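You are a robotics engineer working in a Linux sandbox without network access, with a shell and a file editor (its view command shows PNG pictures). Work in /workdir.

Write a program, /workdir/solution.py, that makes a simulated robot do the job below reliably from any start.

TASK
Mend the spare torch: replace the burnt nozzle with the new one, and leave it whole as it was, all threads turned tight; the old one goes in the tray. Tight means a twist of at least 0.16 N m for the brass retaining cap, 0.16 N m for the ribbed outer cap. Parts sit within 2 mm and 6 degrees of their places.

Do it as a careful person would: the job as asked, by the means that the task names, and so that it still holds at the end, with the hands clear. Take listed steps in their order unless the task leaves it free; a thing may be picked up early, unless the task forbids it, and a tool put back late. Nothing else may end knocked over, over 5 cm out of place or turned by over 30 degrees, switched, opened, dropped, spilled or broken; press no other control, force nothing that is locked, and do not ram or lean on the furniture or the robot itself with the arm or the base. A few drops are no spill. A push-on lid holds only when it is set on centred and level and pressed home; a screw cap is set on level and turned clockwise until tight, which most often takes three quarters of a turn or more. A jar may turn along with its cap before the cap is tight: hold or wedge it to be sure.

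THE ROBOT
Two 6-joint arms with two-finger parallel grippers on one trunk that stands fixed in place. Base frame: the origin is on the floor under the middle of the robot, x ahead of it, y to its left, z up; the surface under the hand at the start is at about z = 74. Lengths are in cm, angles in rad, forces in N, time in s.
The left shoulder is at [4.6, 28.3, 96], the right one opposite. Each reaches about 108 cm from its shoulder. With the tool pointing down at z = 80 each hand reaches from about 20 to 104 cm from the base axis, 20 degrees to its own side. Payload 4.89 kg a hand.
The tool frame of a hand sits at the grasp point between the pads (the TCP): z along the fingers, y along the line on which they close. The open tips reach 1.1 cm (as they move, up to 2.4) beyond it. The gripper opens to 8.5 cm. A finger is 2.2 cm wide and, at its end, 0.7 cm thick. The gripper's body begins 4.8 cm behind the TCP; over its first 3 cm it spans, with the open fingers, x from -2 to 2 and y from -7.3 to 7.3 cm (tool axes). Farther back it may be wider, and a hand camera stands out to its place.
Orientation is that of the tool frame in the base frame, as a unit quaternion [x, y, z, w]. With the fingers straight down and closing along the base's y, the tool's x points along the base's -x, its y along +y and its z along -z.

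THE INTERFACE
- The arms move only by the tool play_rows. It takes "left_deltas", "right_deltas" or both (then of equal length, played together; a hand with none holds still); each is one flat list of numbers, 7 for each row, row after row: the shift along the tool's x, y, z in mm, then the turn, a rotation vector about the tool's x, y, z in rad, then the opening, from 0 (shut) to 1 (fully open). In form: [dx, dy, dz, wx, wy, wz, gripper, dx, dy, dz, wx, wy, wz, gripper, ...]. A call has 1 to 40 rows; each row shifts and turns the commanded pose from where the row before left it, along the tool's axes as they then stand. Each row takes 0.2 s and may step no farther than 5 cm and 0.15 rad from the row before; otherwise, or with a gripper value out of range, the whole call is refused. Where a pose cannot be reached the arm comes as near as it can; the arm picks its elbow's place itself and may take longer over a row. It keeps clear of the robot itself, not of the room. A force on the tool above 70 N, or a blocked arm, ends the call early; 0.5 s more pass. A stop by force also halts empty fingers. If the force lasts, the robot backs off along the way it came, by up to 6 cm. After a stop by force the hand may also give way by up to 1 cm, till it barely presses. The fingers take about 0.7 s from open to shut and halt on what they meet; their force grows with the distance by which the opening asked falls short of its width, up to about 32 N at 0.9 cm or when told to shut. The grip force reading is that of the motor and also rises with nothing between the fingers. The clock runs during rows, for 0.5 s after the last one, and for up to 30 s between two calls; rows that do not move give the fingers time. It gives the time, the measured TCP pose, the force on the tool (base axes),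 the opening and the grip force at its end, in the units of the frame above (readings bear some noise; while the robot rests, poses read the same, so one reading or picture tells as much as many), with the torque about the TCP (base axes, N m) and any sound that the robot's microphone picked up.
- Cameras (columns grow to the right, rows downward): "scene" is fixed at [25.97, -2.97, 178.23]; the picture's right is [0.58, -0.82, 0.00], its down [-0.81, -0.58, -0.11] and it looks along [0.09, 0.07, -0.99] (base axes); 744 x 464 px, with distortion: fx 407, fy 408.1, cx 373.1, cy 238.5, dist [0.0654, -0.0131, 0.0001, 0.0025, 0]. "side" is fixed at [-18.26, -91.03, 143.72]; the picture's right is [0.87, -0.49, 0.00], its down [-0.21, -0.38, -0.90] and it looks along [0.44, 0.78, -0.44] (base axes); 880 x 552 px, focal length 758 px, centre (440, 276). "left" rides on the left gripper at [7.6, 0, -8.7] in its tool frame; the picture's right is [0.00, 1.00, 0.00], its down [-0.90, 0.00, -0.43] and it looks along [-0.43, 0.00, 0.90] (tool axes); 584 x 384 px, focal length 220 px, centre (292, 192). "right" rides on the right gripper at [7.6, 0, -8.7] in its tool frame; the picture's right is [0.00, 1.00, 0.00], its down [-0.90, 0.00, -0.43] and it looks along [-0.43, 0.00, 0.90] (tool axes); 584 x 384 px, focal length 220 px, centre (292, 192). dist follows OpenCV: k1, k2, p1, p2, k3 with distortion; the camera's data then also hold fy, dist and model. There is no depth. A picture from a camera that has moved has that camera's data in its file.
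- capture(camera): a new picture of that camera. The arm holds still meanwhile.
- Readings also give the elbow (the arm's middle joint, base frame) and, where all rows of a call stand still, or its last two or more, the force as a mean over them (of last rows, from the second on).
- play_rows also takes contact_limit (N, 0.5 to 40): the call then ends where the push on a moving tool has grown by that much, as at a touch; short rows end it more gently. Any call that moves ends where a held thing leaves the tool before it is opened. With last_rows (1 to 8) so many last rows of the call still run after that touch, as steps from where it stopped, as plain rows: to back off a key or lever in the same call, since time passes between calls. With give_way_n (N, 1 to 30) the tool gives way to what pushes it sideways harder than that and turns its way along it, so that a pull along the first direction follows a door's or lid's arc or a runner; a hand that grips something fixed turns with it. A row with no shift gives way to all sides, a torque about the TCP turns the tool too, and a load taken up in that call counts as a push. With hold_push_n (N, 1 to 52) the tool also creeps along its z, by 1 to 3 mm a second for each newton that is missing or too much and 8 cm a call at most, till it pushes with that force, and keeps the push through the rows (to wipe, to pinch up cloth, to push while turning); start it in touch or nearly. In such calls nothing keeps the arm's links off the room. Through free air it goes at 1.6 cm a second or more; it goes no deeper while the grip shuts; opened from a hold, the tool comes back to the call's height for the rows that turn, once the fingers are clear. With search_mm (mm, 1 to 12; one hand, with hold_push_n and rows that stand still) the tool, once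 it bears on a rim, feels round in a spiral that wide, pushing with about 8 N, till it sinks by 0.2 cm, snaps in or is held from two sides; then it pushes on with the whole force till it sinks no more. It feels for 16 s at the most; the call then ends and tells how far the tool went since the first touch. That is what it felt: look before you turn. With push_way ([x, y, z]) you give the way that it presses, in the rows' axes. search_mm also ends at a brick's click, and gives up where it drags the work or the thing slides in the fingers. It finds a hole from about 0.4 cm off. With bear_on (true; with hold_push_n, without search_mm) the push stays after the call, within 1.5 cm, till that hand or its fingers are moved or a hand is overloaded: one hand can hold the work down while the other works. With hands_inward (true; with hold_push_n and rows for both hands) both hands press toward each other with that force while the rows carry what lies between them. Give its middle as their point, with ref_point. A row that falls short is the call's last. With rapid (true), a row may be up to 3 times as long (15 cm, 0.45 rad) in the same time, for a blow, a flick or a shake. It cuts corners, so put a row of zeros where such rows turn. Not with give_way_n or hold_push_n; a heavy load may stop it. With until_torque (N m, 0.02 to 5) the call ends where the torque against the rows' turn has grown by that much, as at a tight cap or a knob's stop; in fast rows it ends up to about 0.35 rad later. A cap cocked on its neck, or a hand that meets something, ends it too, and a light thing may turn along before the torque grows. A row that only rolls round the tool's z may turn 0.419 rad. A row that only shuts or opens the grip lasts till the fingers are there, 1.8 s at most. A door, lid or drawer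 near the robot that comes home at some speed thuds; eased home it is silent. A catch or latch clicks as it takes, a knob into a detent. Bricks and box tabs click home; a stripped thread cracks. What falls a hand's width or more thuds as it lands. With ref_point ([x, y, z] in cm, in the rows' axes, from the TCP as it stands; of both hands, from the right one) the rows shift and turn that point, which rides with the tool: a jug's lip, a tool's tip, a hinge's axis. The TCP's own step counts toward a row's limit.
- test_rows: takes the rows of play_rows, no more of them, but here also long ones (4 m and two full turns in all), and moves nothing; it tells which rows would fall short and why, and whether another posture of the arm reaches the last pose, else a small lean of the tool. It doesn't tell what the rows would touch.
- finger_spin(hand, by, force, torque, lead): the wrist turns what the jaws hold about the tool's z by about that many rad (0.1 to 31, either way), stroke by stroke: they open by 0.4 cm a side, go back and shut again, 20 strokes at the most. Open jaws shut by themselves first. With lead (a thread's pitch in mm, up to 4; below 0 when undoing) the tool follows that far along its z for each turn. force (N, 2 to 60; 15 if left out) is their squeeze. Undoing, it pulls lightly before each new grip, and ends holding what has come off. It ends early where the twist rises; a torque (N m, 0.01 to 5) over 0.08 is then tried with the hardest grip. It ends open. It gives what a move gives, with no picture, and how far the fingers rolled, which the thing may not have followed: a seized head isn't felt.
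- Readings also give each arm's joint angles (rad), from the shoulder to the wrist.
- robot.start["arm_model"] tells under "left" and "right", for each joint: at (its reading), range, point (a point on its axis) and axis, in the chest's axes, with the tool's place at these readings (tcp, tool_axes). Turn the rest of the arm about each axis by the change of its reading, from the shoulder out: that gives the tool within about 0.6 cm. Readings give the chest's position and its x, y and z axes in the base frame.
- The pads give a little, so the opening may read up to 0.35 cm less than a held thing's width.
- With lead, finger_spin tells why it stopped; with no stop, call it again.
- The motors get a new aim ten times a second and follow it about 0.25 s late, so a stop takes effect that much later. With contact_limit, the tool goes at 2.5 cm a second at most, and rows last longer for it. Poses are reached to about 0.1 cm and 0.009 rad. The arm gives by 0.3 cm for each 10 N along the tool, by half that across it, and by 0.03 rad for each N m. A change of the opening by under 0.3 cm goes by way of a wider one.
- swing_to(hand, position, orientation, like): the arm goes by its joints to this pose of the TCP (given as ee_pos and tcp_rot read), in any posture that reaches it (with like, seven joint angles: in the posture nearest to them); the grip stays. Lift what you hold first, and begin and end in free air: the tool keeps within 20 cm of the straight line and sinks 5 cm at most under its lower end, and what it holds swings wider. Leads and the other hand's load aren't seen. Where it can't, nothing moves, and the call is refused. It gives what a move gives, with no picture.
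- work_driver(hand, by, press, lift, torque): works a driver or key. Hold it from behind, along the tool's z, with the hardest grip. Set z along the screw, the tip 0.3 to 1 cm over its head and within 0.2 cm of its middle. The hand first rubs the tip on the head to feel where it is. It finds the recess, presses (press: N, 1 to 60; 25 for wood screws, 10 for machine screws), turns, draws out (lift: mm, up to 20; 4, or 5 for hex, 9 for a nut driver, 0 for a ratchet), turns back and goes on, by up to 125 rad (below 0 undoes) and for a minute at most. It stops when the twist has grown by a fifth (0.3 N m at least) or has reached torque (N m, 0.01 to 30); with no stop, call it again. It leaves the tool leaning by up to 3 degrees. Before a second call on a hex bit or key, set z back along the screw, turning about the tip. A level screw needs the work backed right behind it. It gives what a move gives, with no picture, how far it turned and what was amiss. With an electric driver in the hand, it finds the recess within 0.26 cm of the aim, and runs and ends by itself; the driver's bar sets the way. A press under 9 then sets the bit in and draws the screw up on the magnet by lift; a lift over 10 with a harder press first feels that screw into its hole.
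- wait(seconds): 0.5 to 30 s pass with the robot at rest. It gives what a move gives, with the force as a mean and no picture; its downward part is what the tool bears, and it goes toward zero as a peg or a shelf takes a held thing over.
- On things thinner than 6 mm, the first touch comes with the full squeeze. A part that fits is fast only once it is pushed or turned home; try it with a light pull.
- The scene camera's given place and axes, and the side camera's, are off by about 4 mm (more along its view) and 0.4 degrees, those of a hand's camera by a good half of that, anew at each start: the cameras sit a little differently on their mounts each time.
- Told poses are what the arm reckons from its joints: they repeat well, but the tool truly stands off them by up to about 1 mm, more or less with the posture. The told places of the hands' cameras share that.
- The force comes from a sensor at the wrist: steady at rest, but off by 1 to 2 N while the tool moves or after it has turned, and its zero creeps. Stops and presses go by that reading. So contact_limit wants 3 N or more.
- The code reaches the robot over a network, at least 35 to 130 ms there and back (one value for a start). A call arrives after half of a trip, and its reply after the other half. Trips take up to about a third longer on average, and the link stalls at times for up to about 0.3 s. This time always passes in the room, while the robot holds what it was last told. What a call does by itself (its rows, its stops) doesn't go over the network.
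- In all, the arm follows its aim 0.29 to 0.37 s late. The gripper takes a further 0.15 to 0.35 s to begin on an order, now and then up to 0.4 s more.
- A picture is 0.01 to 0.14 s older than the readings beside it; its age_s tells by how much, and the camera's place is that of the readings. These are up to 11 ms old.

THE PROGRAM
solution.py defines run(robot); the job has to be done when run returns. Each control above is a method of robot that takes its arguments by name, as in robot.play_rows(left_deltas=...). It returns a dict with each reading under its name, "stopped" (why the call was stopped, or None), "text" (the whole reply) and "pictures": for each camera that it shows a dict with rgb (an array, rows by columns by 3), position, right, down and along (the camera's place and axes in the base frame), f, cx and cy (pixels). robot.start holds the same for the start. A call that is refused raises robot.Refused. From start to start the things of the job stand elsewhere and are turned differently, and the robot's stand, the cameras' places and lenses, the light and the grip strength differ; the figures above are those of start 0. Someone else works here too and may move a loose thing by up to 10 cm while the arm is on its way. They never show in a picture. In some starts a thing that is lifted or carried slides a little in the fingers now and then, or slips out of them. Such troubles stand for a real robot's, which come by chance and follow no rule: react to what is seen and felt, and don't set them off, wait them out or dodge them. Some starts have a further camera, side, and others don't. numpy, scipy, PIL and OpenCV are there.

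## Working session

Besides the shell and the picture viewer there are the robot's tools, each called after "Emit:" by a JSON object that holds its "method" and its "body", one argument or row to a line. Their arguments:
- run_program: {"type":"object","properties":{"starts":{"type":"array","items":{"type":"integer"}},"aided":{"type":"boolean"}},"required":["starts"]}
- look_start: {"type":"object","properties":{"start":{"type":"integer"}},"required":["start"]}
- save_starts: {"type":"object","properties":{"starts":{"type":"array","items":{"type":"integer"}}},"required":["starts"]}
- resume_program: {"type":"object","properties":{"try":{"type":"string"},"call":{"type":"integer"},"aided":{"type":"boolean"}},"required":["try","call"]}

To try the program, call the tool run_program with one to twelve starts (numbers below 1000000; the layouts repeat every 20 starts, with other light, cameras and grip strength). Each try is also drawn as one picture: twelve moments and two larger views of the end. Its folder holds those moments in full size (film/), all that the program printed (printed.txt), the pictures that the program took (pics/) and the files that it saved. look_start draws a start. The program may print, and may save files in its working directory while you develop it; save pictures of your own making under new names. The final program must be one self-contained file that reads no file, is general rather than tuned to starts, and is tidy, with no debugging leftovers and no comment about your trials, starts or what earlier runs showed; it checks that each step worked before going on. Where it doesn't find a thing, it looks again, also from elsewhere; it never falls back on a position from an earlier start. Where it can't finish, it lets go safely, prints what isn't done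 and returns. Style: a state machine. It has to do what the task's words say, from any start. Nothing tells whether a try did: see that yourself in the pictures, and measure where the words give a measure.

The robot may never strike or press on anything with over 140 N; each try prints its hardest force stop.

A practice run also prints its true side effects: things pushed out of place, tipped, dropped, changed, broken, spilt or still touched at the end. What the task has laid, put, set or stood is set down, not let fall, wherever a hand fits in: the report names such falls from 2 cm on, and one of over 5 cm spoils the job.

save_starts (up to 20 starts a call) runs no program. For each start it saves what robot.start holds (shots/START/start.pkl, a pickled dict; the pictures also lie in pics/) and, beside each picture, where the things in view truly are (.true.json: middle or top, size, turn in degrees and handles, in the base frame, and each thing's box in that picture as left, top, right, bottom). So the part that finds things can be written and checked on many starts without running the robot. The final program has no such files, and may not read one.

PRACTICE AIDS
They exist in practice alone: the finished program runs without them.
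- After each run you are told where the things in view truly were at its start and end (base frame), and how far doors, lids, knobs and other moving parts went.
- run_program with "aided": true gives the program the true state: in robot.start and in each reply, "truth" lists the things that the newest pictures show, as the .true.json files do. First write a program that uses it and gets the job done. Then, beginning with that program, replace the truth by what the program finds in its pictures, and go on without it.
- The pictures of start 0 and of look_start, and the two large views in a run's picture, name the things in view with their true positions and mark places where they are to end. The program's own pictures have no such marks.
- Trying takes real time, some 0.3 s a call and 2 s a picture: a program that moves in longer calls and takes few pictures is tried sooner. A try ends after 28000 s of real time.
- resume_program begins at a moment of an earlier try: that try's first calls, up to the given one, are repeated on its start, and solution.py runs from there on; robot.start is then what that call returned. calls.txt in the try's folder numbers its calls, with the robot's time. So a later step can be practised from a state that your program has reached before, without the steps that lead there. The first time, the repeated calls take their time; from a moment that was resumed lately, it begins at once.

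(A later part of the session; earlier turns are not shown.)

```bash
cd /workdir && cat src/p4.py
```

```text
# ---------------------------------------------------------------- the job

PITCH = 0.15
THREAD_ANGLE = 6 * np.pi
THREAD_DEPTH = PITCH * THREAD_ANGLE / (2 * np.pi)
TWIST_AIM, TWIST_ENOUGH = 0.26, 0.23  # N m, well over the 0.16 asked for
TRAVEL, OVERVIEW = 20.0, 32.0  # heights of the TCP over the table
HOVER = 5.5  # how far short of a grip the last look is taken
AMPLE = 1.5  # room around the hand beyond which more is of no use
FIRST_LOOK = (33.0, 8.0)
RIGHT_HAND_REST = np.array([50.0, -45.0, 135.0])


class State(Enum):
    SURVEY = auto()
    MEASURE_TORCH = auto()
    NEXT_STEP = auto()
    TAKE_OFF = auto()
    PUT_ASIDE = auto()
    PUT_IN_TRAY = auto()
    FIND = auto()
    STAND_UP = auto()
    PICK_UP = auto()
    PUT_ON = auto()
    SETTLE = auto()
    TIGHTEN = auto()
    RECOVER = auto()
    PROBE_TORCH = auto()
    DONE = auto()


class Goal(Enum):
    BENCH = "stand the {} on the bench"
    TRAY = "leave the {} in the tray"
    TORCH = "fit the {} to the torch"


# The part, where it is to go, and the state that begins the step. The last one only checks, if all is well.
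STEPS = (
    (NOZZLE, Goal.BENCH, State.FIND),
    (OUTER, Goal.BENCH, State.TAKE_OFF),
    (SHIELD, Goal.BENCH, State.TAKE_OFF),
    (BRASS, Goal.BENCH, State.TAKE_OFF),
    (BURNT, Goal.TRAY, State.TAKE_OFF),
    (NOZZLE, Goal.TORCH, State.FIND),
    (BRASS, Goal.TORCH, State.FIND),
    (SHIELD, Goal.TORCH, State.FIND),
    (OUTER, Goal.TORCH, State.FIND),
    (BURNT, Goal.TRAY, State.FIND),
)
LOOK_ALIKE = {NOZZLE: SHIELD, SHIELD: NOZZLE, BURNT: NOZZLE}


class Job:
    """The state machine: each state is the method of that name, and returns the next state."""

    def __init__(self, robot):
        self.robot, self.hand, self.bench = robot, Hand(robot), Bench()
        self.mount, self.wood = np.zeros(6), None
        self.step, self.part, self.goal = -1, None, None
        self.visits = Counter()  # of each state, in this step
        self.wound = {OUTER: THREAD_ANGLE, BRASS: THREAD_ANGLE}  # how far each cap is screwed on
        self.lost_at, self.misses, self.maybe_on_torch = None, 0, False

    def run(self):
        state = State.SURVEY
        while state is not State.DONE:
            self.visits[state] += 1
            if self.visits[state] > (16 if state is State.FIND else 8):
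                raise GiveUp(f"no headway in {state.name}")
            try:
                state = getattr(self, state.name.lower())()
            except Dropped:
                print(f"The {self.part.name} is not in the fingers as it should be.")
                state = State.RECOVER
            except Blocked as reason:
                print(f"A move failed: {reason}")
                if self.part is None:
                    raise GiveUp("the arm cannot get to the torch") from None
                state = State.RECOVER
        self.stand_clear()

    # ---- looking

    @property
    def travel(self):
        return self.bench.table + TRAVEL

    def room(self, stance, *openings):
        return min(self.bench.room(self.hand.balls(stance, openings), self.part), self.hand.leeway(stance), AMPLE)

    def see(self, past_torch=True):
        picture = self.robot.capture(camera="left")["pictures"]["left"]
        view = View(picture, self.hand.opening, self.mount, self.wood)
        if past_torch:
            view.hide(self.bench.column())
        if self.hand.load:
            now = self.hand.now
            view.hide(np.vstack(surface(self.hand.load, Pose(now.position + now.axes @ self.hand.offset, now.back))))
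        return view

    def look_from(self, place, height, past_torch=True):
        """A picture with the camera over a place, or as near to that as there is room."""
        hand, z = self.hand, self.bench.table + height
        wanted = at(place, z)
        for _ in range(3):
            wanted = at(place, z) - CAMERA_OFFSET * hand.stance(wanted).axes[:, 0]
        for shift in sorted(product(range(-24, 25, 2), range(-24, 25, 2), [0]), key=np.linalg.norm):
            stance = hand.stance(wanted + shift)
            if (self.room(stance, hand.opening) if past_torch else hand.leeway(stance)) > 0.5:
                break
        else:
            raise Blocked("there is no room to look")
        hand.rise(z)
        hand.move(stance)
        return self.see(past_torch)

    def overview(self, spread):
        """Pictures from high up, all round the torch."""
        corners = ((-13, -spread), (2, -spread), (2, spread), (-13, spread))
        views = [self.look_from(self.bench.axis + corner, OVERVIEW) for corner in corners]
        for slab in (BASE, TRAY, BOARD):
            self.bench.locate(views, slab)
        return views

    def sight(self, slab):
        """Measure a slab's place from straight above, following it if it has been moved."""
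        for attempt in range(5):
            before = self.bench.slabs[slab]
            if not self.bench.locate([self.look_from(before, TRAVEL + (3 if attempt > 2 else 0), slab is not BASE)], slab):
                self.overview(16 + 4 * attempt)
            elif apart(before, self.bench.slabs[slab]) < 1.0:
                return
        raise GiveUp(f"the {slab.name} is not to be seen")

    def inspect(self, guess):
        """The pose of the part if three close pictures show it near a guess, else None."""
        bench, part = self.bench, self.part
        outward = -self.hand.stance(guess).axes[:, 0]
        aside = np.cross(UP, outward)
        views = [self.look_from(guess - back * outward + side * aside, TRAVEL - 2) for back, side in ((9, 0), (1, 7), (1, -7))]
        for slab in (TRAY, BOARD):
            bench.locate(views, slab)
        for middle in islice(bench.sightings(views, part, guess), 3):
            if apart(middle, guess) < 5:
                pose = fit_part(views, part, middle, bench.table)
                rival = fit_part(views, LOOK_ALIKE[part], middle, bench.table).match if part in LOOK_ALIKE else 0
                if pose.match > max(0.55, rival):
                    return pose
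        return None

    def look_again(self, pose):
        """The part's pose from the last look before the grip, or None if it is no longer there."""
        seen = refine([self.see()], self.part, pose, 2, (0.35, 0.3, 0.25, 0.25))
        return seen if seen.match > 0.6 * pose.match and apart(seen.middle, pose.middle) < 0.45 else None

    # ---- touching

    def go_over(self, stance, opening=None):
        self.hand.rise(self.travel - 2)
        if opening is not None:
            self.hand.open(opening)
        self.hand.move(stance.at_height(self.travel))

    def feel_tip(self, expected, margin):
        """The height of the torch's tip, felt with shut fingers."""
        hand = self.hand
        stance = hand.stance(at(self.bench.axis, expected + finger_reach(0)), hand.roll)
        hand.rise(stance.position[2] + margin + 1.5)
        hand.move(stance.shifted((margin + 1.5) * UP))
        hand.open(0)
        if not hand.feel(stance.shifted(margin * UP), 0.4):
            hand.feel(stance.shifted(-margin * UP), 0.1, 3.0)
        tip = hand.now.position[2] - finger_reach(0)
        hand.rise(self.travel - 2)
        return tip

    def set_down(self, stance):
        """Lower the held part until it stands, let go and rise."""
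        hand = self.hand
        hand.move(stance.shifted(3.5 * UP), 3.0)
        if not hand.feel(stance.shifted(0.7 * UP), 0.45):
            hand.feel(stance.shifted(-0.65 * UP))
        hand.release()
        hand.rise(stance.position[2] + HOVER)

    def straddle(self, lift, roll, opening):
        """Bring the open fingers down around the part on the torch; tell whether they got there."""
        hand, part = self.hand, self.part
        stance = hand.gripping(part, self.bench.seated(part, lift), roll)
        self.go_over(hand.stance(stance.position), opening)
        hand.spin(roll)
        hand.move(stance.shifted((part.height + 1) * UP))
        return not hand.feel(stance, 0.45, 6.0)

    def regrip(self, roll):
        """Take a new grip on the cap, with the wrist turned to roll."""
        hand, part = self.hand, self.part
        hand.open(part.width + PLAY)
        hand.spin(roll)
        middle = self.bench.seated(part, THREAD_DEPTH * np.clip(1 - self.wound[part] / THREAD_ANGLE, 0, 1))
        stance = hand.gripping(part, middle, roll)
        if apart(stance.position, hand.now.position) > 0.06 or abs(stance.position[2] - hand.now.position[2]) > 0.15:
            hand.feel(stance, 0.4, 8.0)
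        idle = hand.twist
        hand.grasp(part, middle)
        return idle

    def stand_clear(self):
        self.hand.rise(self.bench.table + OVERVIEW)
        self.hand.open(FULL_OPENING)

    def turnovers(self, pose, spot):
        """Ways to grip the part and leave it on a spot, more upright or handier: (merit, span, grip, release, end)."""
        part = self.part
        pinch = min(part.collar - 0.15, part.height / 2) - part.height / 2
        upright = pose.tilt < 0.17
        tilts = {0.0: 0.0} if upright else {0.0: 0.0, 0.35: 0.1, 0.52: 0.5, part.lies: 1.2}  # at the end, with their cost
        for way in np.arange(8) * np.pi / 4 if upright else [pose.heading]:
            level = heading(way + np.pi / 2)
            holds = [(lean, side * level, part.width) for lean in np.arange(8) * 0.15 for side in (1, -1)
                     if lean < pose.tilt + 0.5]
            if abs(pose.tilt - np.pi / 2) < 0.4:
                holds += [(0.0, side * heading(way), part.height) for side in (1, -1)]
            for (lean, closing, span), tilt in product(holds, tilts):
                back = leaning(lean, way)
                axes = np.column_stack([np.cross(back, closing), closing, -back])
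                end_lean = abs(pose.tilt - tilt - lean)
                if end_lean > (1.15 if span == part.width else 0.3):
                    continue
                depth = min(1.3, *((rest_height(part, t) + pinch * np.cos(t) - 0.17 - 1.1 * np.sin(a)) / np.cos(a)
                                   for t, a in ((pose.tilt, lean), (tilt, end_lean))))
                grip = Stance(pose.middle + pinch * pose.axis + (finger_reach(span) - depth) * back, axes)
                room = min(self.room(grip, span, span + PLAY), self.room(grip.shifted(HOVER * back), span + PLAY))
                if room < -0.2 or depth < 0.25:
                    continue
                for swing in np.arange(12) * np.pi / 6:
                    motion = turn(swing * UP) @ turn((tilt - pose.tilt) * level)
                    end = Pose(at(spot, self.bench.table + rest_height(part, tilt)), motion @ pose.axis)
                    release = Stance(end.middle + motion @ (grip.position - pose.middle), motion @ axes)
                    end_room = self.room(release, span, span + PLAY)
                    merit = room + end_room + 2 * min(depth, 0.6) - tilts[tilt] - 0.3 * (lean ** 2 + end_lean ** 2)
                    if tilt == part.lies:
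                        merit += -1 - 0.3 * end.axis[0]  # it is easiest to stand up with its tip toward the robot
                    if end_room > 0.3:
                        yield merit - 0.02 * abs(self.hand.roll_of(release)), span, grip, release, end

    # ---- states

    def survey(self):
        """Get the right hand out of the way; find the torch, the tray and the free bench."""
        start = self.robot.start
        shift = Rotation.from_quat(start["right_tcp_rot"]).inv().apply(RIGHT_HAND_REST - start["right_ee_pos"])
        self.robot.play_rows(right_deltas=[*map(float, 10 * shift / 16), 0, 0, 0, 1] * 16)
        for shift in ((0, 0), (0, -18), (0, 18), (12, 0), (12, -25), (12, 25)):
            view = self.look_from(np.add(FIRST_LOOK, shift), OVERVIEW + 2, past_torch=False)
            if self.bench.locate([view], BASE):
                self.wood = view.wood
                break
        else:
            raise GiveUp("the torch is not to be seen")
        views = self.overview(16)
        if TRAY not in self.bench.slabs:
            views += self.overview(32)
        if TRAY not in self.bench.slabs:
            raise GiveUp("the tray is not to be seen")
        self.bench.map_out(views)
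        for middle in islice(self.bench.sightings(views, NOZZLE, self.bench.axis), 1):
            self.bench.parts[NOZZLE] = Pose(middle, UP)
        return State.MEASURE_TORCH

    def measure_torch(self):
        """Find the torch's axis and height, and with them how the camera sits on its mount."""
        hand, bench = self.hand, self.bench
        self.sight(BASE)
        before, sightings = bench.slabs[BASE], []
        tip = at(bench.axis, bench.table + TORCH_HEIGHT)

        def sight_bore(stances, slack):
            for stance in stances:
                if abs(hand.roll_of(stance) - hand.roll) > 0.5:
                    hand.spin(hand.roll_of(stance))
                hand.move(stance, 2.5)
                view = self.see(past_torch=False)
                pixel = find_bore(view, tip, 1.5)
                if pixel is not None:
                    sightings.append((view, pixel))
            return fit_mount(sightings, tip, slack)

        backs = [leaning(0.3, way) for way in (np.pi / 2, 0, -np.pi / 2)]
        tip, self.mount, _ = sight_bore([hand.stance(at(tip + 15 * back, tip[2] + 3.5), 0, back) for back in backs]
                                        + [hand.stance(tip + 10 * UP)], 0.7)
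        if len(sightings) < 3:
            return State.MEASURE_TORCH
        bench.eccentricity = tip[:2] - before[:2]
        tip[2] = self.feel_tip(tip[2], 1.0)
        bench.table = tip[2] - TORCH_HEIGHT
        hand.open(FULL_OPENING)
        tip, self.mount, _ = fit_mount(sightings, tip, 0.03)
        tip, self.mount, error = sight_bore([hand.stance(tip - UP, roll) for roll in (0, 1.4, -1.4, -ROLL_LIMIT)]
                                            + [hand.stance(tip + 9 * UP, -ROLL_LIMIT)], 0.03)
        hand.spin(0)
        self.sight(BASE)
        bench.eccentricity = tip[:2] - bench.slabs[BASE][:2]
        if len(sightings) < 7 or error > 0.6 or np.linalg.norm(bench.eccentricity) > 0.3:
            bench.eccentricity, self.mount = np.zeros(2), np.zeros(6)
            return State.MEASURE_TORCH
        return State.NEXT_STEP

    def next_step(self):
        self.step += 1
        if self.step == len(STEPS):
            return State.DONE
        self.part, self.goal, state = STEPS[self.step]
        self.lost_at, self.misses, self.maybe_on_torch = self.bench.axis, 0, False
        self.visits.clear()
        return state

    def take_off(self):
        """Unscrew the part if it is a cap, and lift it off the torch."""
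        hand, part = self.hand, self.part
        self.sight(BASE)
        if not self.straddle(0, -ROLL_LIMIT if part.threaded else 0, part.width + PLAY):
            return State.PROBE_TORCH
        if not part.threaded:
            hand.grasp(part, self.bench.seated(part))
            if hand.feel(hand.now.shifted(1.3 * UP), 0.2, 6.0):
                hand.release()
                return State.TAKE_OFF
        else:
            self.wound[part] = max(self.wound[part], -0.5)
            while self.wound[part] > -1.2:
                self.regrip(-ROLL_LIMIT)
                self.wound[part] -= hand.spin(min(hand.roll + self.wound[part] + 1.5, ROLL_LIMIT), PITCH)
            free = hand.now
            if hand.feel(free.shifted(0.65 * UP), 0.1, 5.0):
                hand.move(free)
                hand.release()
                self.wound[part] = np.pi
                return State.TAKE_OFF
        clear = hand.carrying(self.bench.seated(part, part.under - part.seat + 0.3), hand.roll)
        hand.move(clear, 1.0)
        hand.rise(self.travel)
        hand.spin(0)
        return State.PUT_IN_TRAY if self.goal is Goal.TRAY else State.PUT_ASIDE

    def put_aside(self):
        """Stand the held part on a free place of the bench."""
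        hand, bench, part = self.hand, self.bench, self.part
        hand.rise(self.travel)
        for spot in islice(bench.spots(part), 10):
            pose = Pose(at(spot, bench.table + part.height / 2), UP)
            stance = hand.carrying(pose.middle)
            if self.room(stance, part.width + PLAY) < 1 or not hand.can_reach(stance.at_height(self.travel), stance):
                continue
            self.go_over(stance)
            view = self.see()
            if not bench.is_bare(view, spot):
                bench.clutter.append(spot)
                for slab in (TRAY, BOARD):
                    bench.locate([view], slab)
                return State.PUT_ASIDE
            self.set_down(stance)
            bench.parts[part] = pose
            return State.NEXT_STEP if self.goal is Goal.BENCH and self.look_again(pose) else State.FIND
        raise GiveUp("there is no free place on the bench")

    def put_in_tray(self):
        """Set the held part down on the tray's floor."""
        hand, bench = self.hand, self.bench
        self.sight(TRAY)
        floor = at(bench.slabs[TRAY], bench.table + TRAY_FLOOR + self.part.height / 2)
        stances = [hand.carrying(floor + shift, roll) for shift in ((0, 0, 0), (2, 0, 0), (0, 2, 0), (0, -2, 0))
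                   for roll in (0, -0.8, 0.8, -1.6, 1.6)]
        for stance in sorted(stances, key=lambda stance: -self.room(stance, self.part.width + PLAY)):
            if hand.can_reach(stance.at_height(self.travel), stance):
                self.go_over(stance)
                self.set_down(stance)
                bench.parts[self.part] = Pose(at(stance.position, floor[2]), UP)
                return State.FIND
        raise GiveUp("the tray is out of reach")

    def find(self):
        """Look for the part where it was last, then over ever more of the bench."""
        bench, part = self.bench, self.part
        self.hand.rise(self.travel - 2)
        self.hand.open(FULL_OPENING)
        last = bench.parts.pop(part, None)
        if last:
            self.lost_at, guesses = last.middle, [last.middle]
        else:
            views = self.overview(16 + 10 * self.misses)
            guesses = list(islice(bench.sightings(views, part, self.lost_at), 2 + self.misses))
        pose = next(filter(None, map(self.inspect, guesses)), None)
        if pose is None:
            if not last and self.maybe_on_torch:
                return State.PROBE_TORCH
            self.misses += not last
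            if self.misses > 2:
                raise GiveUp(f"the {part.name} is not to be seen")
            return State.FIND
        bench.parts[part], self.misses, self.maybe_on_torch = pose, 0, False
        if self.goal is Goal.TRAY and bench.in_tray(pose):
            return State.NEXT_STEP
        if pose.tilt > 0.17:
            return State.STAND_UP
        return State.NEXT_STEP if self.goal is Goal.BENCH else State.PICK_UP

    def stand_up(self):
        """Grip a part that lies, leans or stands awkwardly with a slanted hand, and stand it on a free place."""
        hand, pose = self.hand, self.bench.parts[self.part]
        ways = [way for spot in islice(self.bench.spots(self.part), 3) for way in self.turnovers(pose, spot)]
        unreachable = []
        for _, span, grip, release, end in sorted(ways, key=lambda way: -way[0]):
            if any(np.allclose(grip.axes, axes) for axes in unreachable):
                continue
            over = grip.at_height(self.travel)
            if not hand.can_reach(over, grip):
                unreachable.append(grip.axes)
            elif hand.can_reach(over, release.at_height(self.travel), release):
                break
        else:
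            raise GiveUp(f"there is no way to grip the {self.part.name}")
        hover = grip.shifted(HOVER * grip.back)
        self.go_over(hover, span + PLAY)
        hand.move(hover, 3.0)
        seen = self.look_again(pose)
        if seen is None:
            return State.FIND
        if hand.feel(grip, 0.4, 5.0) and np.linalg.norm(grip.position - hand.now.position) > 0.4:
            hand.move(hover)
            return State.FIND
        hand.grasp(self.part, pose.middle, span)
        del self.bench.parts[self.part]
        hand.rise(self.travel)
        self.go_over(release)
        self.set_down(release)
        self.bench.parts[self.part] = end
        hand.rise(self.travel)
        hand.move(hand.stance(hand.now.position))
        return State.FIND

    def pick_up(self):
        """Grip the upright part from above."""
        hand, part = self.hand, self.part
        pose = self.bench.parts[part]
        rooms = {roll: self.room(hand.gripping(part, pose.middle, roll), part.width, part.width + PLAY)
                 for roll in np.arange(-13, 14) * 0.2}
        for roll in sorted(rooms, key=lambda roll: 0.05 * abs(roll) - rooms[roll]):
            grip = hand.gripping(part, pose.middle, roll)
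            if rooms[roll] > -0.1 and hand.can_reach(grip.at_height(self.travel), grip):
                break
        else:
            return State.STAND_UP
        self.go_over(grip, part.width + PLAY)
        hand.move(grip.shifted(HOVER * UP), 3.0)
        pose = self.look_again(pose)
        if pose is None:
            return State.FIND
        grip = hand.gripping(part, pose.middle, roll)
        if hand.feel(grip, 0.4, 5.0) and hand.now.position[2] > grip.position[2] + 0.4:
            return State.FIND
        hand.grasp(part, pose.middle)
        del self.bench.parts[part]
        hand.rise(self.travel)
        return State.PUT_IN_TRAY if self.goal is Goal.TRAY else State.PUT_ON

    def put_on(self):
        """Lower the held part over the torch until it rests."""
        hand, bench, part = self.hand, self.bench, self.part
        self.sight(BASE)
        rest = hand.carrying(bench.seated(part, THREAD_DEPTH if part.threaded else 0))
        entry = part.under - part.seat
        self.go_over(rest)
        hand.move(rest.shifted((entry + 1.5) * UP))
        if not hand.feel(rest.shifted(0.9 * UP), 0.3):
            hand.feel(rest.shifted(-0.45 * UP), 0.1, 3.5)
        short = hand.now.position[2] - rest.position[2]
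        if short > min(0.6 * entry, 2.0):
            return State.PUT_ASIDE
        hand.release()
        self.wound[part] = 0
        return State.TIGHTEN if part.threaded else State.SETTLE

    def settle(self):
        """Check by the height of its tip that the part sits; if not, centre it from two sides."""
        hand, bench, part = self.hand, self.bench, self.part
        expected = bench.seated(part)[2] + part.height / 2
        excess = self.feel_tip(expected, 0.5) - expected
        if abs(excess) < 0.15:
            return State.NEXT_STEP
        if excess < 0:
            raise Dropped
        if self.visits[State.SETTLE] % 3 == 0:
            return State.TAKE_OFF
        self.sight(BASE)
        self.straddle(0.1, np.pi / 2, part.width + 2 * PLAY)
        for _ in range(2):
            hand.grasp(part, bench.seated(part))
            hand.spin(hand.roll - 0.4)
            hand.release()
            hand.spin(hand.roll - 1.2)
        return State.SETTLE

    def tighten(self):
        """Screw the cap on in strokes, the last stretch in small steps that watch the twist."""
        hand, part = self.hand, self.part
        twist = 0.0
        while twist < TWIST_ENOUGH and self.wound[part] < 1.5 * THREAD_ANGLE:
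            loose = THREAD_ANGLE - 0.8 - self.wound[part]
            quick = loose > 0.3 and twist < 0.1
            idle = self.regrip(ROLL_LIMIT if quick or hand.roll < 1 - ROLL_LIMIT else hand.roll)
            if quick:
                self.wound[part] -= hand.spin(max(hand.roll - loose, -ROLL_LIMIT), PITCH, until_torque=0.15)
            else:
                for _ in range(6):
                    self.wound[part] -= hand.spin(hand.roll - (0.15 if hand.twist - idle < 0.15 else 0.07), PITCH)
                    if hand.twist - idle > TWIST_AIM:
                        break
            loaded = hand.twist
            hand.release()
            twist = loaded - hand.twist
        print(f"The {part.name} took {self.wound[part] / (2 * np.pi):.2f} turns and a twist of {twist:.2f} N m.")
        if twist < TWIST_ENOUGH or self.wound[part] < THREAD_ANGLE - np.pi:
            return State.TAKE_OFF
        hand.rise(self.travel)
        return State.NEXT_STEP

    def recover(self):
        """After a slip, a missed grip or a failed move: keep what is still held, else look for the part."""
        hand, bench = self.hand, self.bench
        position = hand.now.position
        on_torch = apart(position, bench.axis) < 1.5 and position[2] < bench.table + self.part.under + 3
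        if hand.load and not on_torch and hand.still_holds():
            return State.PUT_ASIDE
        hand.open(self.part.width + PLAY)
        self.lost_at, self.maybe_on_torch = position, apart(position, bench.axis) < 20
        hand.rise(self.travel)
        return State.FIND

    def probe_torch(self):
        """Feel with half-shut fingers whether the part is on the torch; that also centres it."""
        hand, part = self.hand, self.part
        self.maybe_on_torch = False
        self.sight(BASE)
        self.straddle(THREAD_DEPTH if part.threaded else 0.1, np.pi / 2, FULL_OPENING)
        for roll in (np.pi / 2, 0):
            hand.spin(roll)
            hand.open(part.width - 0.65)
            there = hand.opening > part.width - 0.38
            hand.open(part.width + 2 * PLAY)
            if not there:
                return State.FIND
        if self.goal is not Goal.TORCH:
            return State.TAKE_OFF
        return State.TIGHTEN if part.threaded else State.SETTLE

    def give_up(self, reason):
        """Put down what is held, get clear and say what is left to do."""
        print(f"Stopped: {reason}.")
        for part, goal, _ in STEPS[max(self.step, 0):]:
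            print("Not done:", goal.value.format(part.name))
        for action in ([self.put_aside] if self.hand.load else []) + [self.stand_clear]:
            try:
                action()
            except (GiveUp, Dropped, Blocked, self.robot.Refused) as trouble:
                print(f"Could not {action.__name__.replace('_', ' ')}: {trouble!r}")


def run(robot):
    job = Job(robot)
    try:
        job.run()
        print("The torch has its new nozzle and is closed tight; the burnt nozzle is in the tray.")
    except (GiveUp, Blocked, robot.Refused) as reason:
        job.give_up(reason)
```

```bash
cd /workdir && cat dev/build.sh dev/wrap.py dev/s.sh dev/c.sh dev/lib.py dev/t3.py dev/dbm.py; ls; ls tries 2>/dev/null | tail -30
```

```text
#!/bin/bash
# build.sh final | dev [extra python line]
cd /workdir
cat src/p1.py src/p2.py src/p3.py src/p4.py > solution.py
if [ "$1" != final ]; then echo "$2" >> solution.py; cat dev/wrap.py >> solution.py; [ -n "$3" ] && cat $3 >> solution.py; fi
python -c "import ast;ast.parse(open('solution.py').read())" && wc -l solution.py


# ======================= dev wrapper (never in the final file)
import pickle, time, traceback, functools
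np.set_printoptions(precision=2, suppress=True, linewidth=220)
_run = run
_DB, _TR, _J = [], {}, []
_PN = [p.name for p in (BURNT, NOZZLE, BRASS, SHIELD, OUTER)]
STOP_AT = globals().get('STOP_AT')
class _Stop(Exception): pass
class _Robot:
    def __init__(s, r):
        s.r, s.start, s.Refused, s.o, s.n = r, r.start, r.Refused, r.start, 0; s.ut(r.start)
    def ut(s, o):
        s.n += 1
        for t in o.get('truth', []):
            old = _TR.get(t['name']); held = _J and _J[0].part and _J[0].part.name == t['name']
            if old and 'centre' in t and (t['name'] in _PN or t['name'] in ('tray', 'nozzle peg board', 'spare torch head', 'swirl ring', 'torch electrode', 'torch leaflet')):
                d = np.linalg.norm(np.subtract(t['centre'], old['centre']))
                if d > 0.25 and not (held and _J[0].hand.load): print('      !! moved', t['name'], old['centre'], '->', t['centre'], 'tilt', t['tilt'])
            _TR[t['name']] = t
    def play_rows(s, **k):
        o = s.r.play_rows(**k); s.ut(o); s.o = o
        live = {t['name']: t for t in o.get('truth', [])}; x = ''
        R = Rotation.from_quat(o['left_tcp_rot']).as_matrix()
        if _J and _J[0].part and _J[0].part.name in live:
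            t = live[_J[0].part.name]; x = f"part {np.array(t['centre'])} t{t['tilt']}"
            if _J[0].hand.load: x += f" inhand {(np.array(t['centre']) - o['left_ee_pos']) @ R - _J[0].hand.offset}"
        opt = {a[:3]: b for a, b in k.items() if 'deltas' not in a}
        snd = [(a, b) for a, b in o.items() if not a.startswith(('left_', 'right_', 'chest', 'left joints', 'right joints')) and a not in ('t', 'text', 'truth', 'pictures', 'stopped')]
        print(f"        .{s.n-1} t{o['t']} n{len(k.get('left_deltas', []))//7} {opt or ''} p{np.array(o['left_ee_pos'])} b{-R[:2,2]} q7 {o['left_joint angles'][6]:.2f} op {o['left_opening']} F{np.array(o['left_ft_force'])} Mz {o['left_moment'][2]} {x} {'STOP ' + o['stopped'][11:75] if o['stopped'] else ''} {snd or ''}", flush=True)
        return o
    def test_rows(s, **k):
        o = s.r.test_rows(**k); s.ut(o)
        if 'fall short' in o['text']: print('      test', o['text'][:130])
        return o
    def capture(s, **k):
        o = s.r.capture(**k); s.ut(o); j = _J[0]
        _DB.append(dict(tag=f"{j.state_name} {j.part.name if j.part else ''}", pic=o['pictures']['left'], p=j.hand.now.position, R=j.hand.now.axes, open=j.hand.opening, mount=j.mount, wood=j.wood, truth=dict(_TR), slabs={a.name: b for a, b in j.bench.slabs.items()}, table=j.bench.table, load=j.hand.load and j.hand.load.name, offset=j.hand.offset))
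        print(f'        .{s.n-1} pic {len(_DB)-1}')
        return o
def _state(name):
    f = getattr(Job, name)
    @functools.wraps(f)
    def g(self):
        if not _J: _J.append(self)
        self.state_name = name
        if name == 'next_step' and self.step == STOP_AT: raise _Stop
        if name != 'next_step': print(f"== {name} [{self.part.name if self.part else ''}] t={self.robot.o['t']} call {self.robot.n-1}", flush=True)
        return f(self)
    setattr(Job, name, g)
for _s in State:
    if _s is not State.DONE: _state(_s.name.lower())
def _true(n):
    t = _TR.get(n); return f"true {np.array(t['centre'])} t{t['tilt']}" if t else ''
def _ps(p): return p and f"{p.middle} tilt {np.degrees(p.tilt):.0f} head {np.degrees(p.heading):.0f} match {p.match:.2f}"
def _spy(owner, name, text):
    f = owner[name] if isinstance(owner, dict) else getattr(owner, name)
    def g(*a, **k):
        r = f(*a, **k); print('   ', name, text(r, *a, **k), flush=True); return r
    owner.__setitem__(name, g) if isinstance(owner, dict) else setattr(owner, name, g)
_spy(globals(), 'fit_part', lambda r, v, p, *a: f"{p.name}: {_ps(r)} | {_true(p.name)}")
_spy(globals(), 'fit_mount', lambda r, s, *a: f"n={len(s)} tip {r[0]} mount {r[1][:3]} {r[1][3:]*100} err {r[2]:.2f}")
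_spy(globals(), 'find_slab', lambda r, v, s, t: f"{s.name} n={len(v)} {r} {r is not None and round(float(slab_match(v, s, r, 0.9)), 2)}")
_spy(Job, 'feel_tip', lambda r, s, e, m: f"{r:.2f} excess {r-e:.2f}")
_spy(Job, 'look_again', lambda r, s, p: f"{_ps(r)} shift {r and r.middle - p.middle} | {_true(s.part.name)}")
_spy(Bench, 'is_bare', lambda r, s, v, p: f"{p} {r}")
def run(robot):
    try:
        _run(_Robot(robot))
    except _Stop:
        print('dev stop')
    except Exception:
        print('CRASH', traceback.format_exc())
    finally:
        pickle.dump(_DB, open('db.pkl', 'wb'))
        print('END', {n: (t['centre'], t['tilt']) for n, t in _TR.items() if n in _PN})
        print(' ' * 3000)
#!/bin/bash
# short log
for r in "$@"; do echo "--- $r"; grep -v "^        \.\|find_slab\|fit_mount n=4\|is_bare.*True\|^ *$\|Not done" runs/$r/printed.txt | sed 's/ \+/ /g' | cut -c1-170; done
#!/bin/bash
# c.sh run from to : detailed calls
awk -v a=$2 -v b=$3 '/^        \.[0-9]+ /{n=substr($1,2)+0} n>=a&&n<=b' runs/$1/printed.txt | sed 's/ \+/ /g; s/(left hand): the //; s/force on the tool changed by as much as.*/touch/; s/\[ /[/g; s/ \]/]/g; s/b\[-\?0\. -\?0\.\] //' | grep -v " pic " | cut -c1-${4:-200}
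import pickle,time,glob,sys
exec(''.join(open(f'/workdir/src/p{k}.py').read() for k in (1,2,3,4)))
np.set_printoptions(precision=2,suppress=True,linewidth=200)
PARTS={p.name:p for p in (BURNT,NOZZLE,BRASS,SHIELD,OUTER)}
def tile(v,part,pose,size=190,ink=False):
    u=v.project(pose.middle); k=size/((part.width+part.height)*1.1*v.scale(pose.middle))
    M=np.array([[k,0,size/2-k*u[0]],[0,k,size/2-k*u[1]]])
    src=np.ascontiguousarray(v.picture['rgb'][...,::-1]) if not ink else np.dstack([np.uint8(v.ink(part.ink)*255)]*2+[np.uint8(np.maximum(v.ink(part.ink),0.4*(1-v.sight))*255)])
    im=cv2.warpAffine(src,M,(size,size),flags=cv2.INTER_CUBIC)
    P,N=outline(v,part,pose)
    for q in v.project(P): cv2.circle(im,tuple(np.round(M@[*q,1]).astype(int)),1,(255,255,0),-1)
    return im
def sheet(ims,cols,f='pics/m1.png'):
    ims=list(ims)
    while len(ims)%cols: ims.append(np.zeros_like(ims[0]))
    cv2.imwrite(f,np.vstack([np.hstack(ims[k:k+cols]) for k in range(0,len(ims),cols)]))
def load(r): return pickle.load(open(f'/workdir/runs/{r}/db.pkl','rb'))
def bench_of(d):
    B=Bench(); B.table=d['table']; B.slabs={s:d['slabs'][s.name] for s in (BASE,TRAY,BOARD) if s.name in d['slabs']}; return B
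def view_of(d,hide=True):
    v=View(d['pic'],d['open'],d['mount'],d['wood'])
    if hide: v.hide(bench_of(d).column())
    return v
def triples(r):
    DB=load(r); i=0
    while i<len(DB)-2:
        ds=DB[i:i+3]
        if all(d['tag'].startswith('find') and d['p'][2]<97 and d['tag']==ds[0]['tag'] for d in ds):
            part=PARTS[ds[0]['tag'][5:]]; t=ds[2]['truth'].get(part.name); B=bench_of(ds[2])
            if t and apart(t['centre'],ds[0]['p'])<9 and t['centre'][2]<82:
                off=np.r_[B.axis-ds[2]['truth']['spare torch head']['centre'][:2],B.table-74]
                yield i,part,[view_of(d) for d in ds],np.array(t['centre'])+off,t['tilt'],B
            i+=3
        else: i+=1
exec(open('dev/lib.py').read())
ims=[]
for r,names in (('015_start4',('torch shield','burnt nozzle')),('015_start9',('torch shield',)),('015_start14',('new nozzle',)),('015_start2',('ribbed outer cap','brass retaining cap','burnt nozzle'))):
    seen=set()
    for i,part,V,c,tilt,B in triples(r):
        if part.name in names and part not in seen:
            seen.add(part); po=Pose(c,UP)
            ims+=[tile(v,part,po) for v in V]+[tile(v,part,po,ink=True) for v in V]
sheet(ims,6)
import sys,pickle,cv2,numpy as np
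# dbm.py out cols scale crop run:i,j,k ...
out,cols,sc,crop=sys.argv[1],int(sys.argv[2]),float(sys.argv[3]),sys.argv[4]
ims=[]
for a in sys.argv[5:]:
    r,ii=a.split(':'); DB=pickle.load(open(f'runs/{r}/db.pkl','rb'))
    for i in ii.split(','):
        d=DB[int(i)]; im=d['pic']['rgb'][...,::-1]
        if crop!='-':
            x0,y0,x1,y1=map(int,crop.split(',')); im=im[y0:y1,x0:x1]
        im=cv2.resize(im,None,fx=sc,fy=sc,interpolation=cv2.INTER_CUBIC if sc>1 else cv2.INTER_AREA)
        cv2.putText(im,f"{r[9:]}:{i} {d['tag']}",(3,14),0,0.45,(0,255,0),1); ims.append(im)
h=max(i.shape[0] for i in ims);w=max(i.shape[1] for i in ims)
ims=[cv2.copyMakeBorder(i,0,h-i.shape[0],0,w-i.shape[1],0) for i in ims]
while len(ims)%cols: ims.append(np.zeros_like(ims[0]))
cv2.imwrite(out,np.vstack([np.hstack(ims[k:k+cols]) for k in range(0,len(ims),cols)]))
dev
pics
runs
shots
solution.py
src
start0
```

```bash
cd /workdir && ls runs && python dev/t3.py && nproc && free -g
```

```text
003_start0
004_start0
005_start0
006_start0
007_start0
008_start0
009_start0
010_start14
010_start2
010_start5
010_start9
011_start14
011_start2
011_start5
011_start9
012_start6
013_start6
014_start1
014_start16
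014_start3
014_start4
014_start6
015_start14
015_start2
015_start4
015_start9
2
               total        used        free      shared  buff/cache   available
Mem:               3           0           3           0           0           3
Swap:              0           0           0
```

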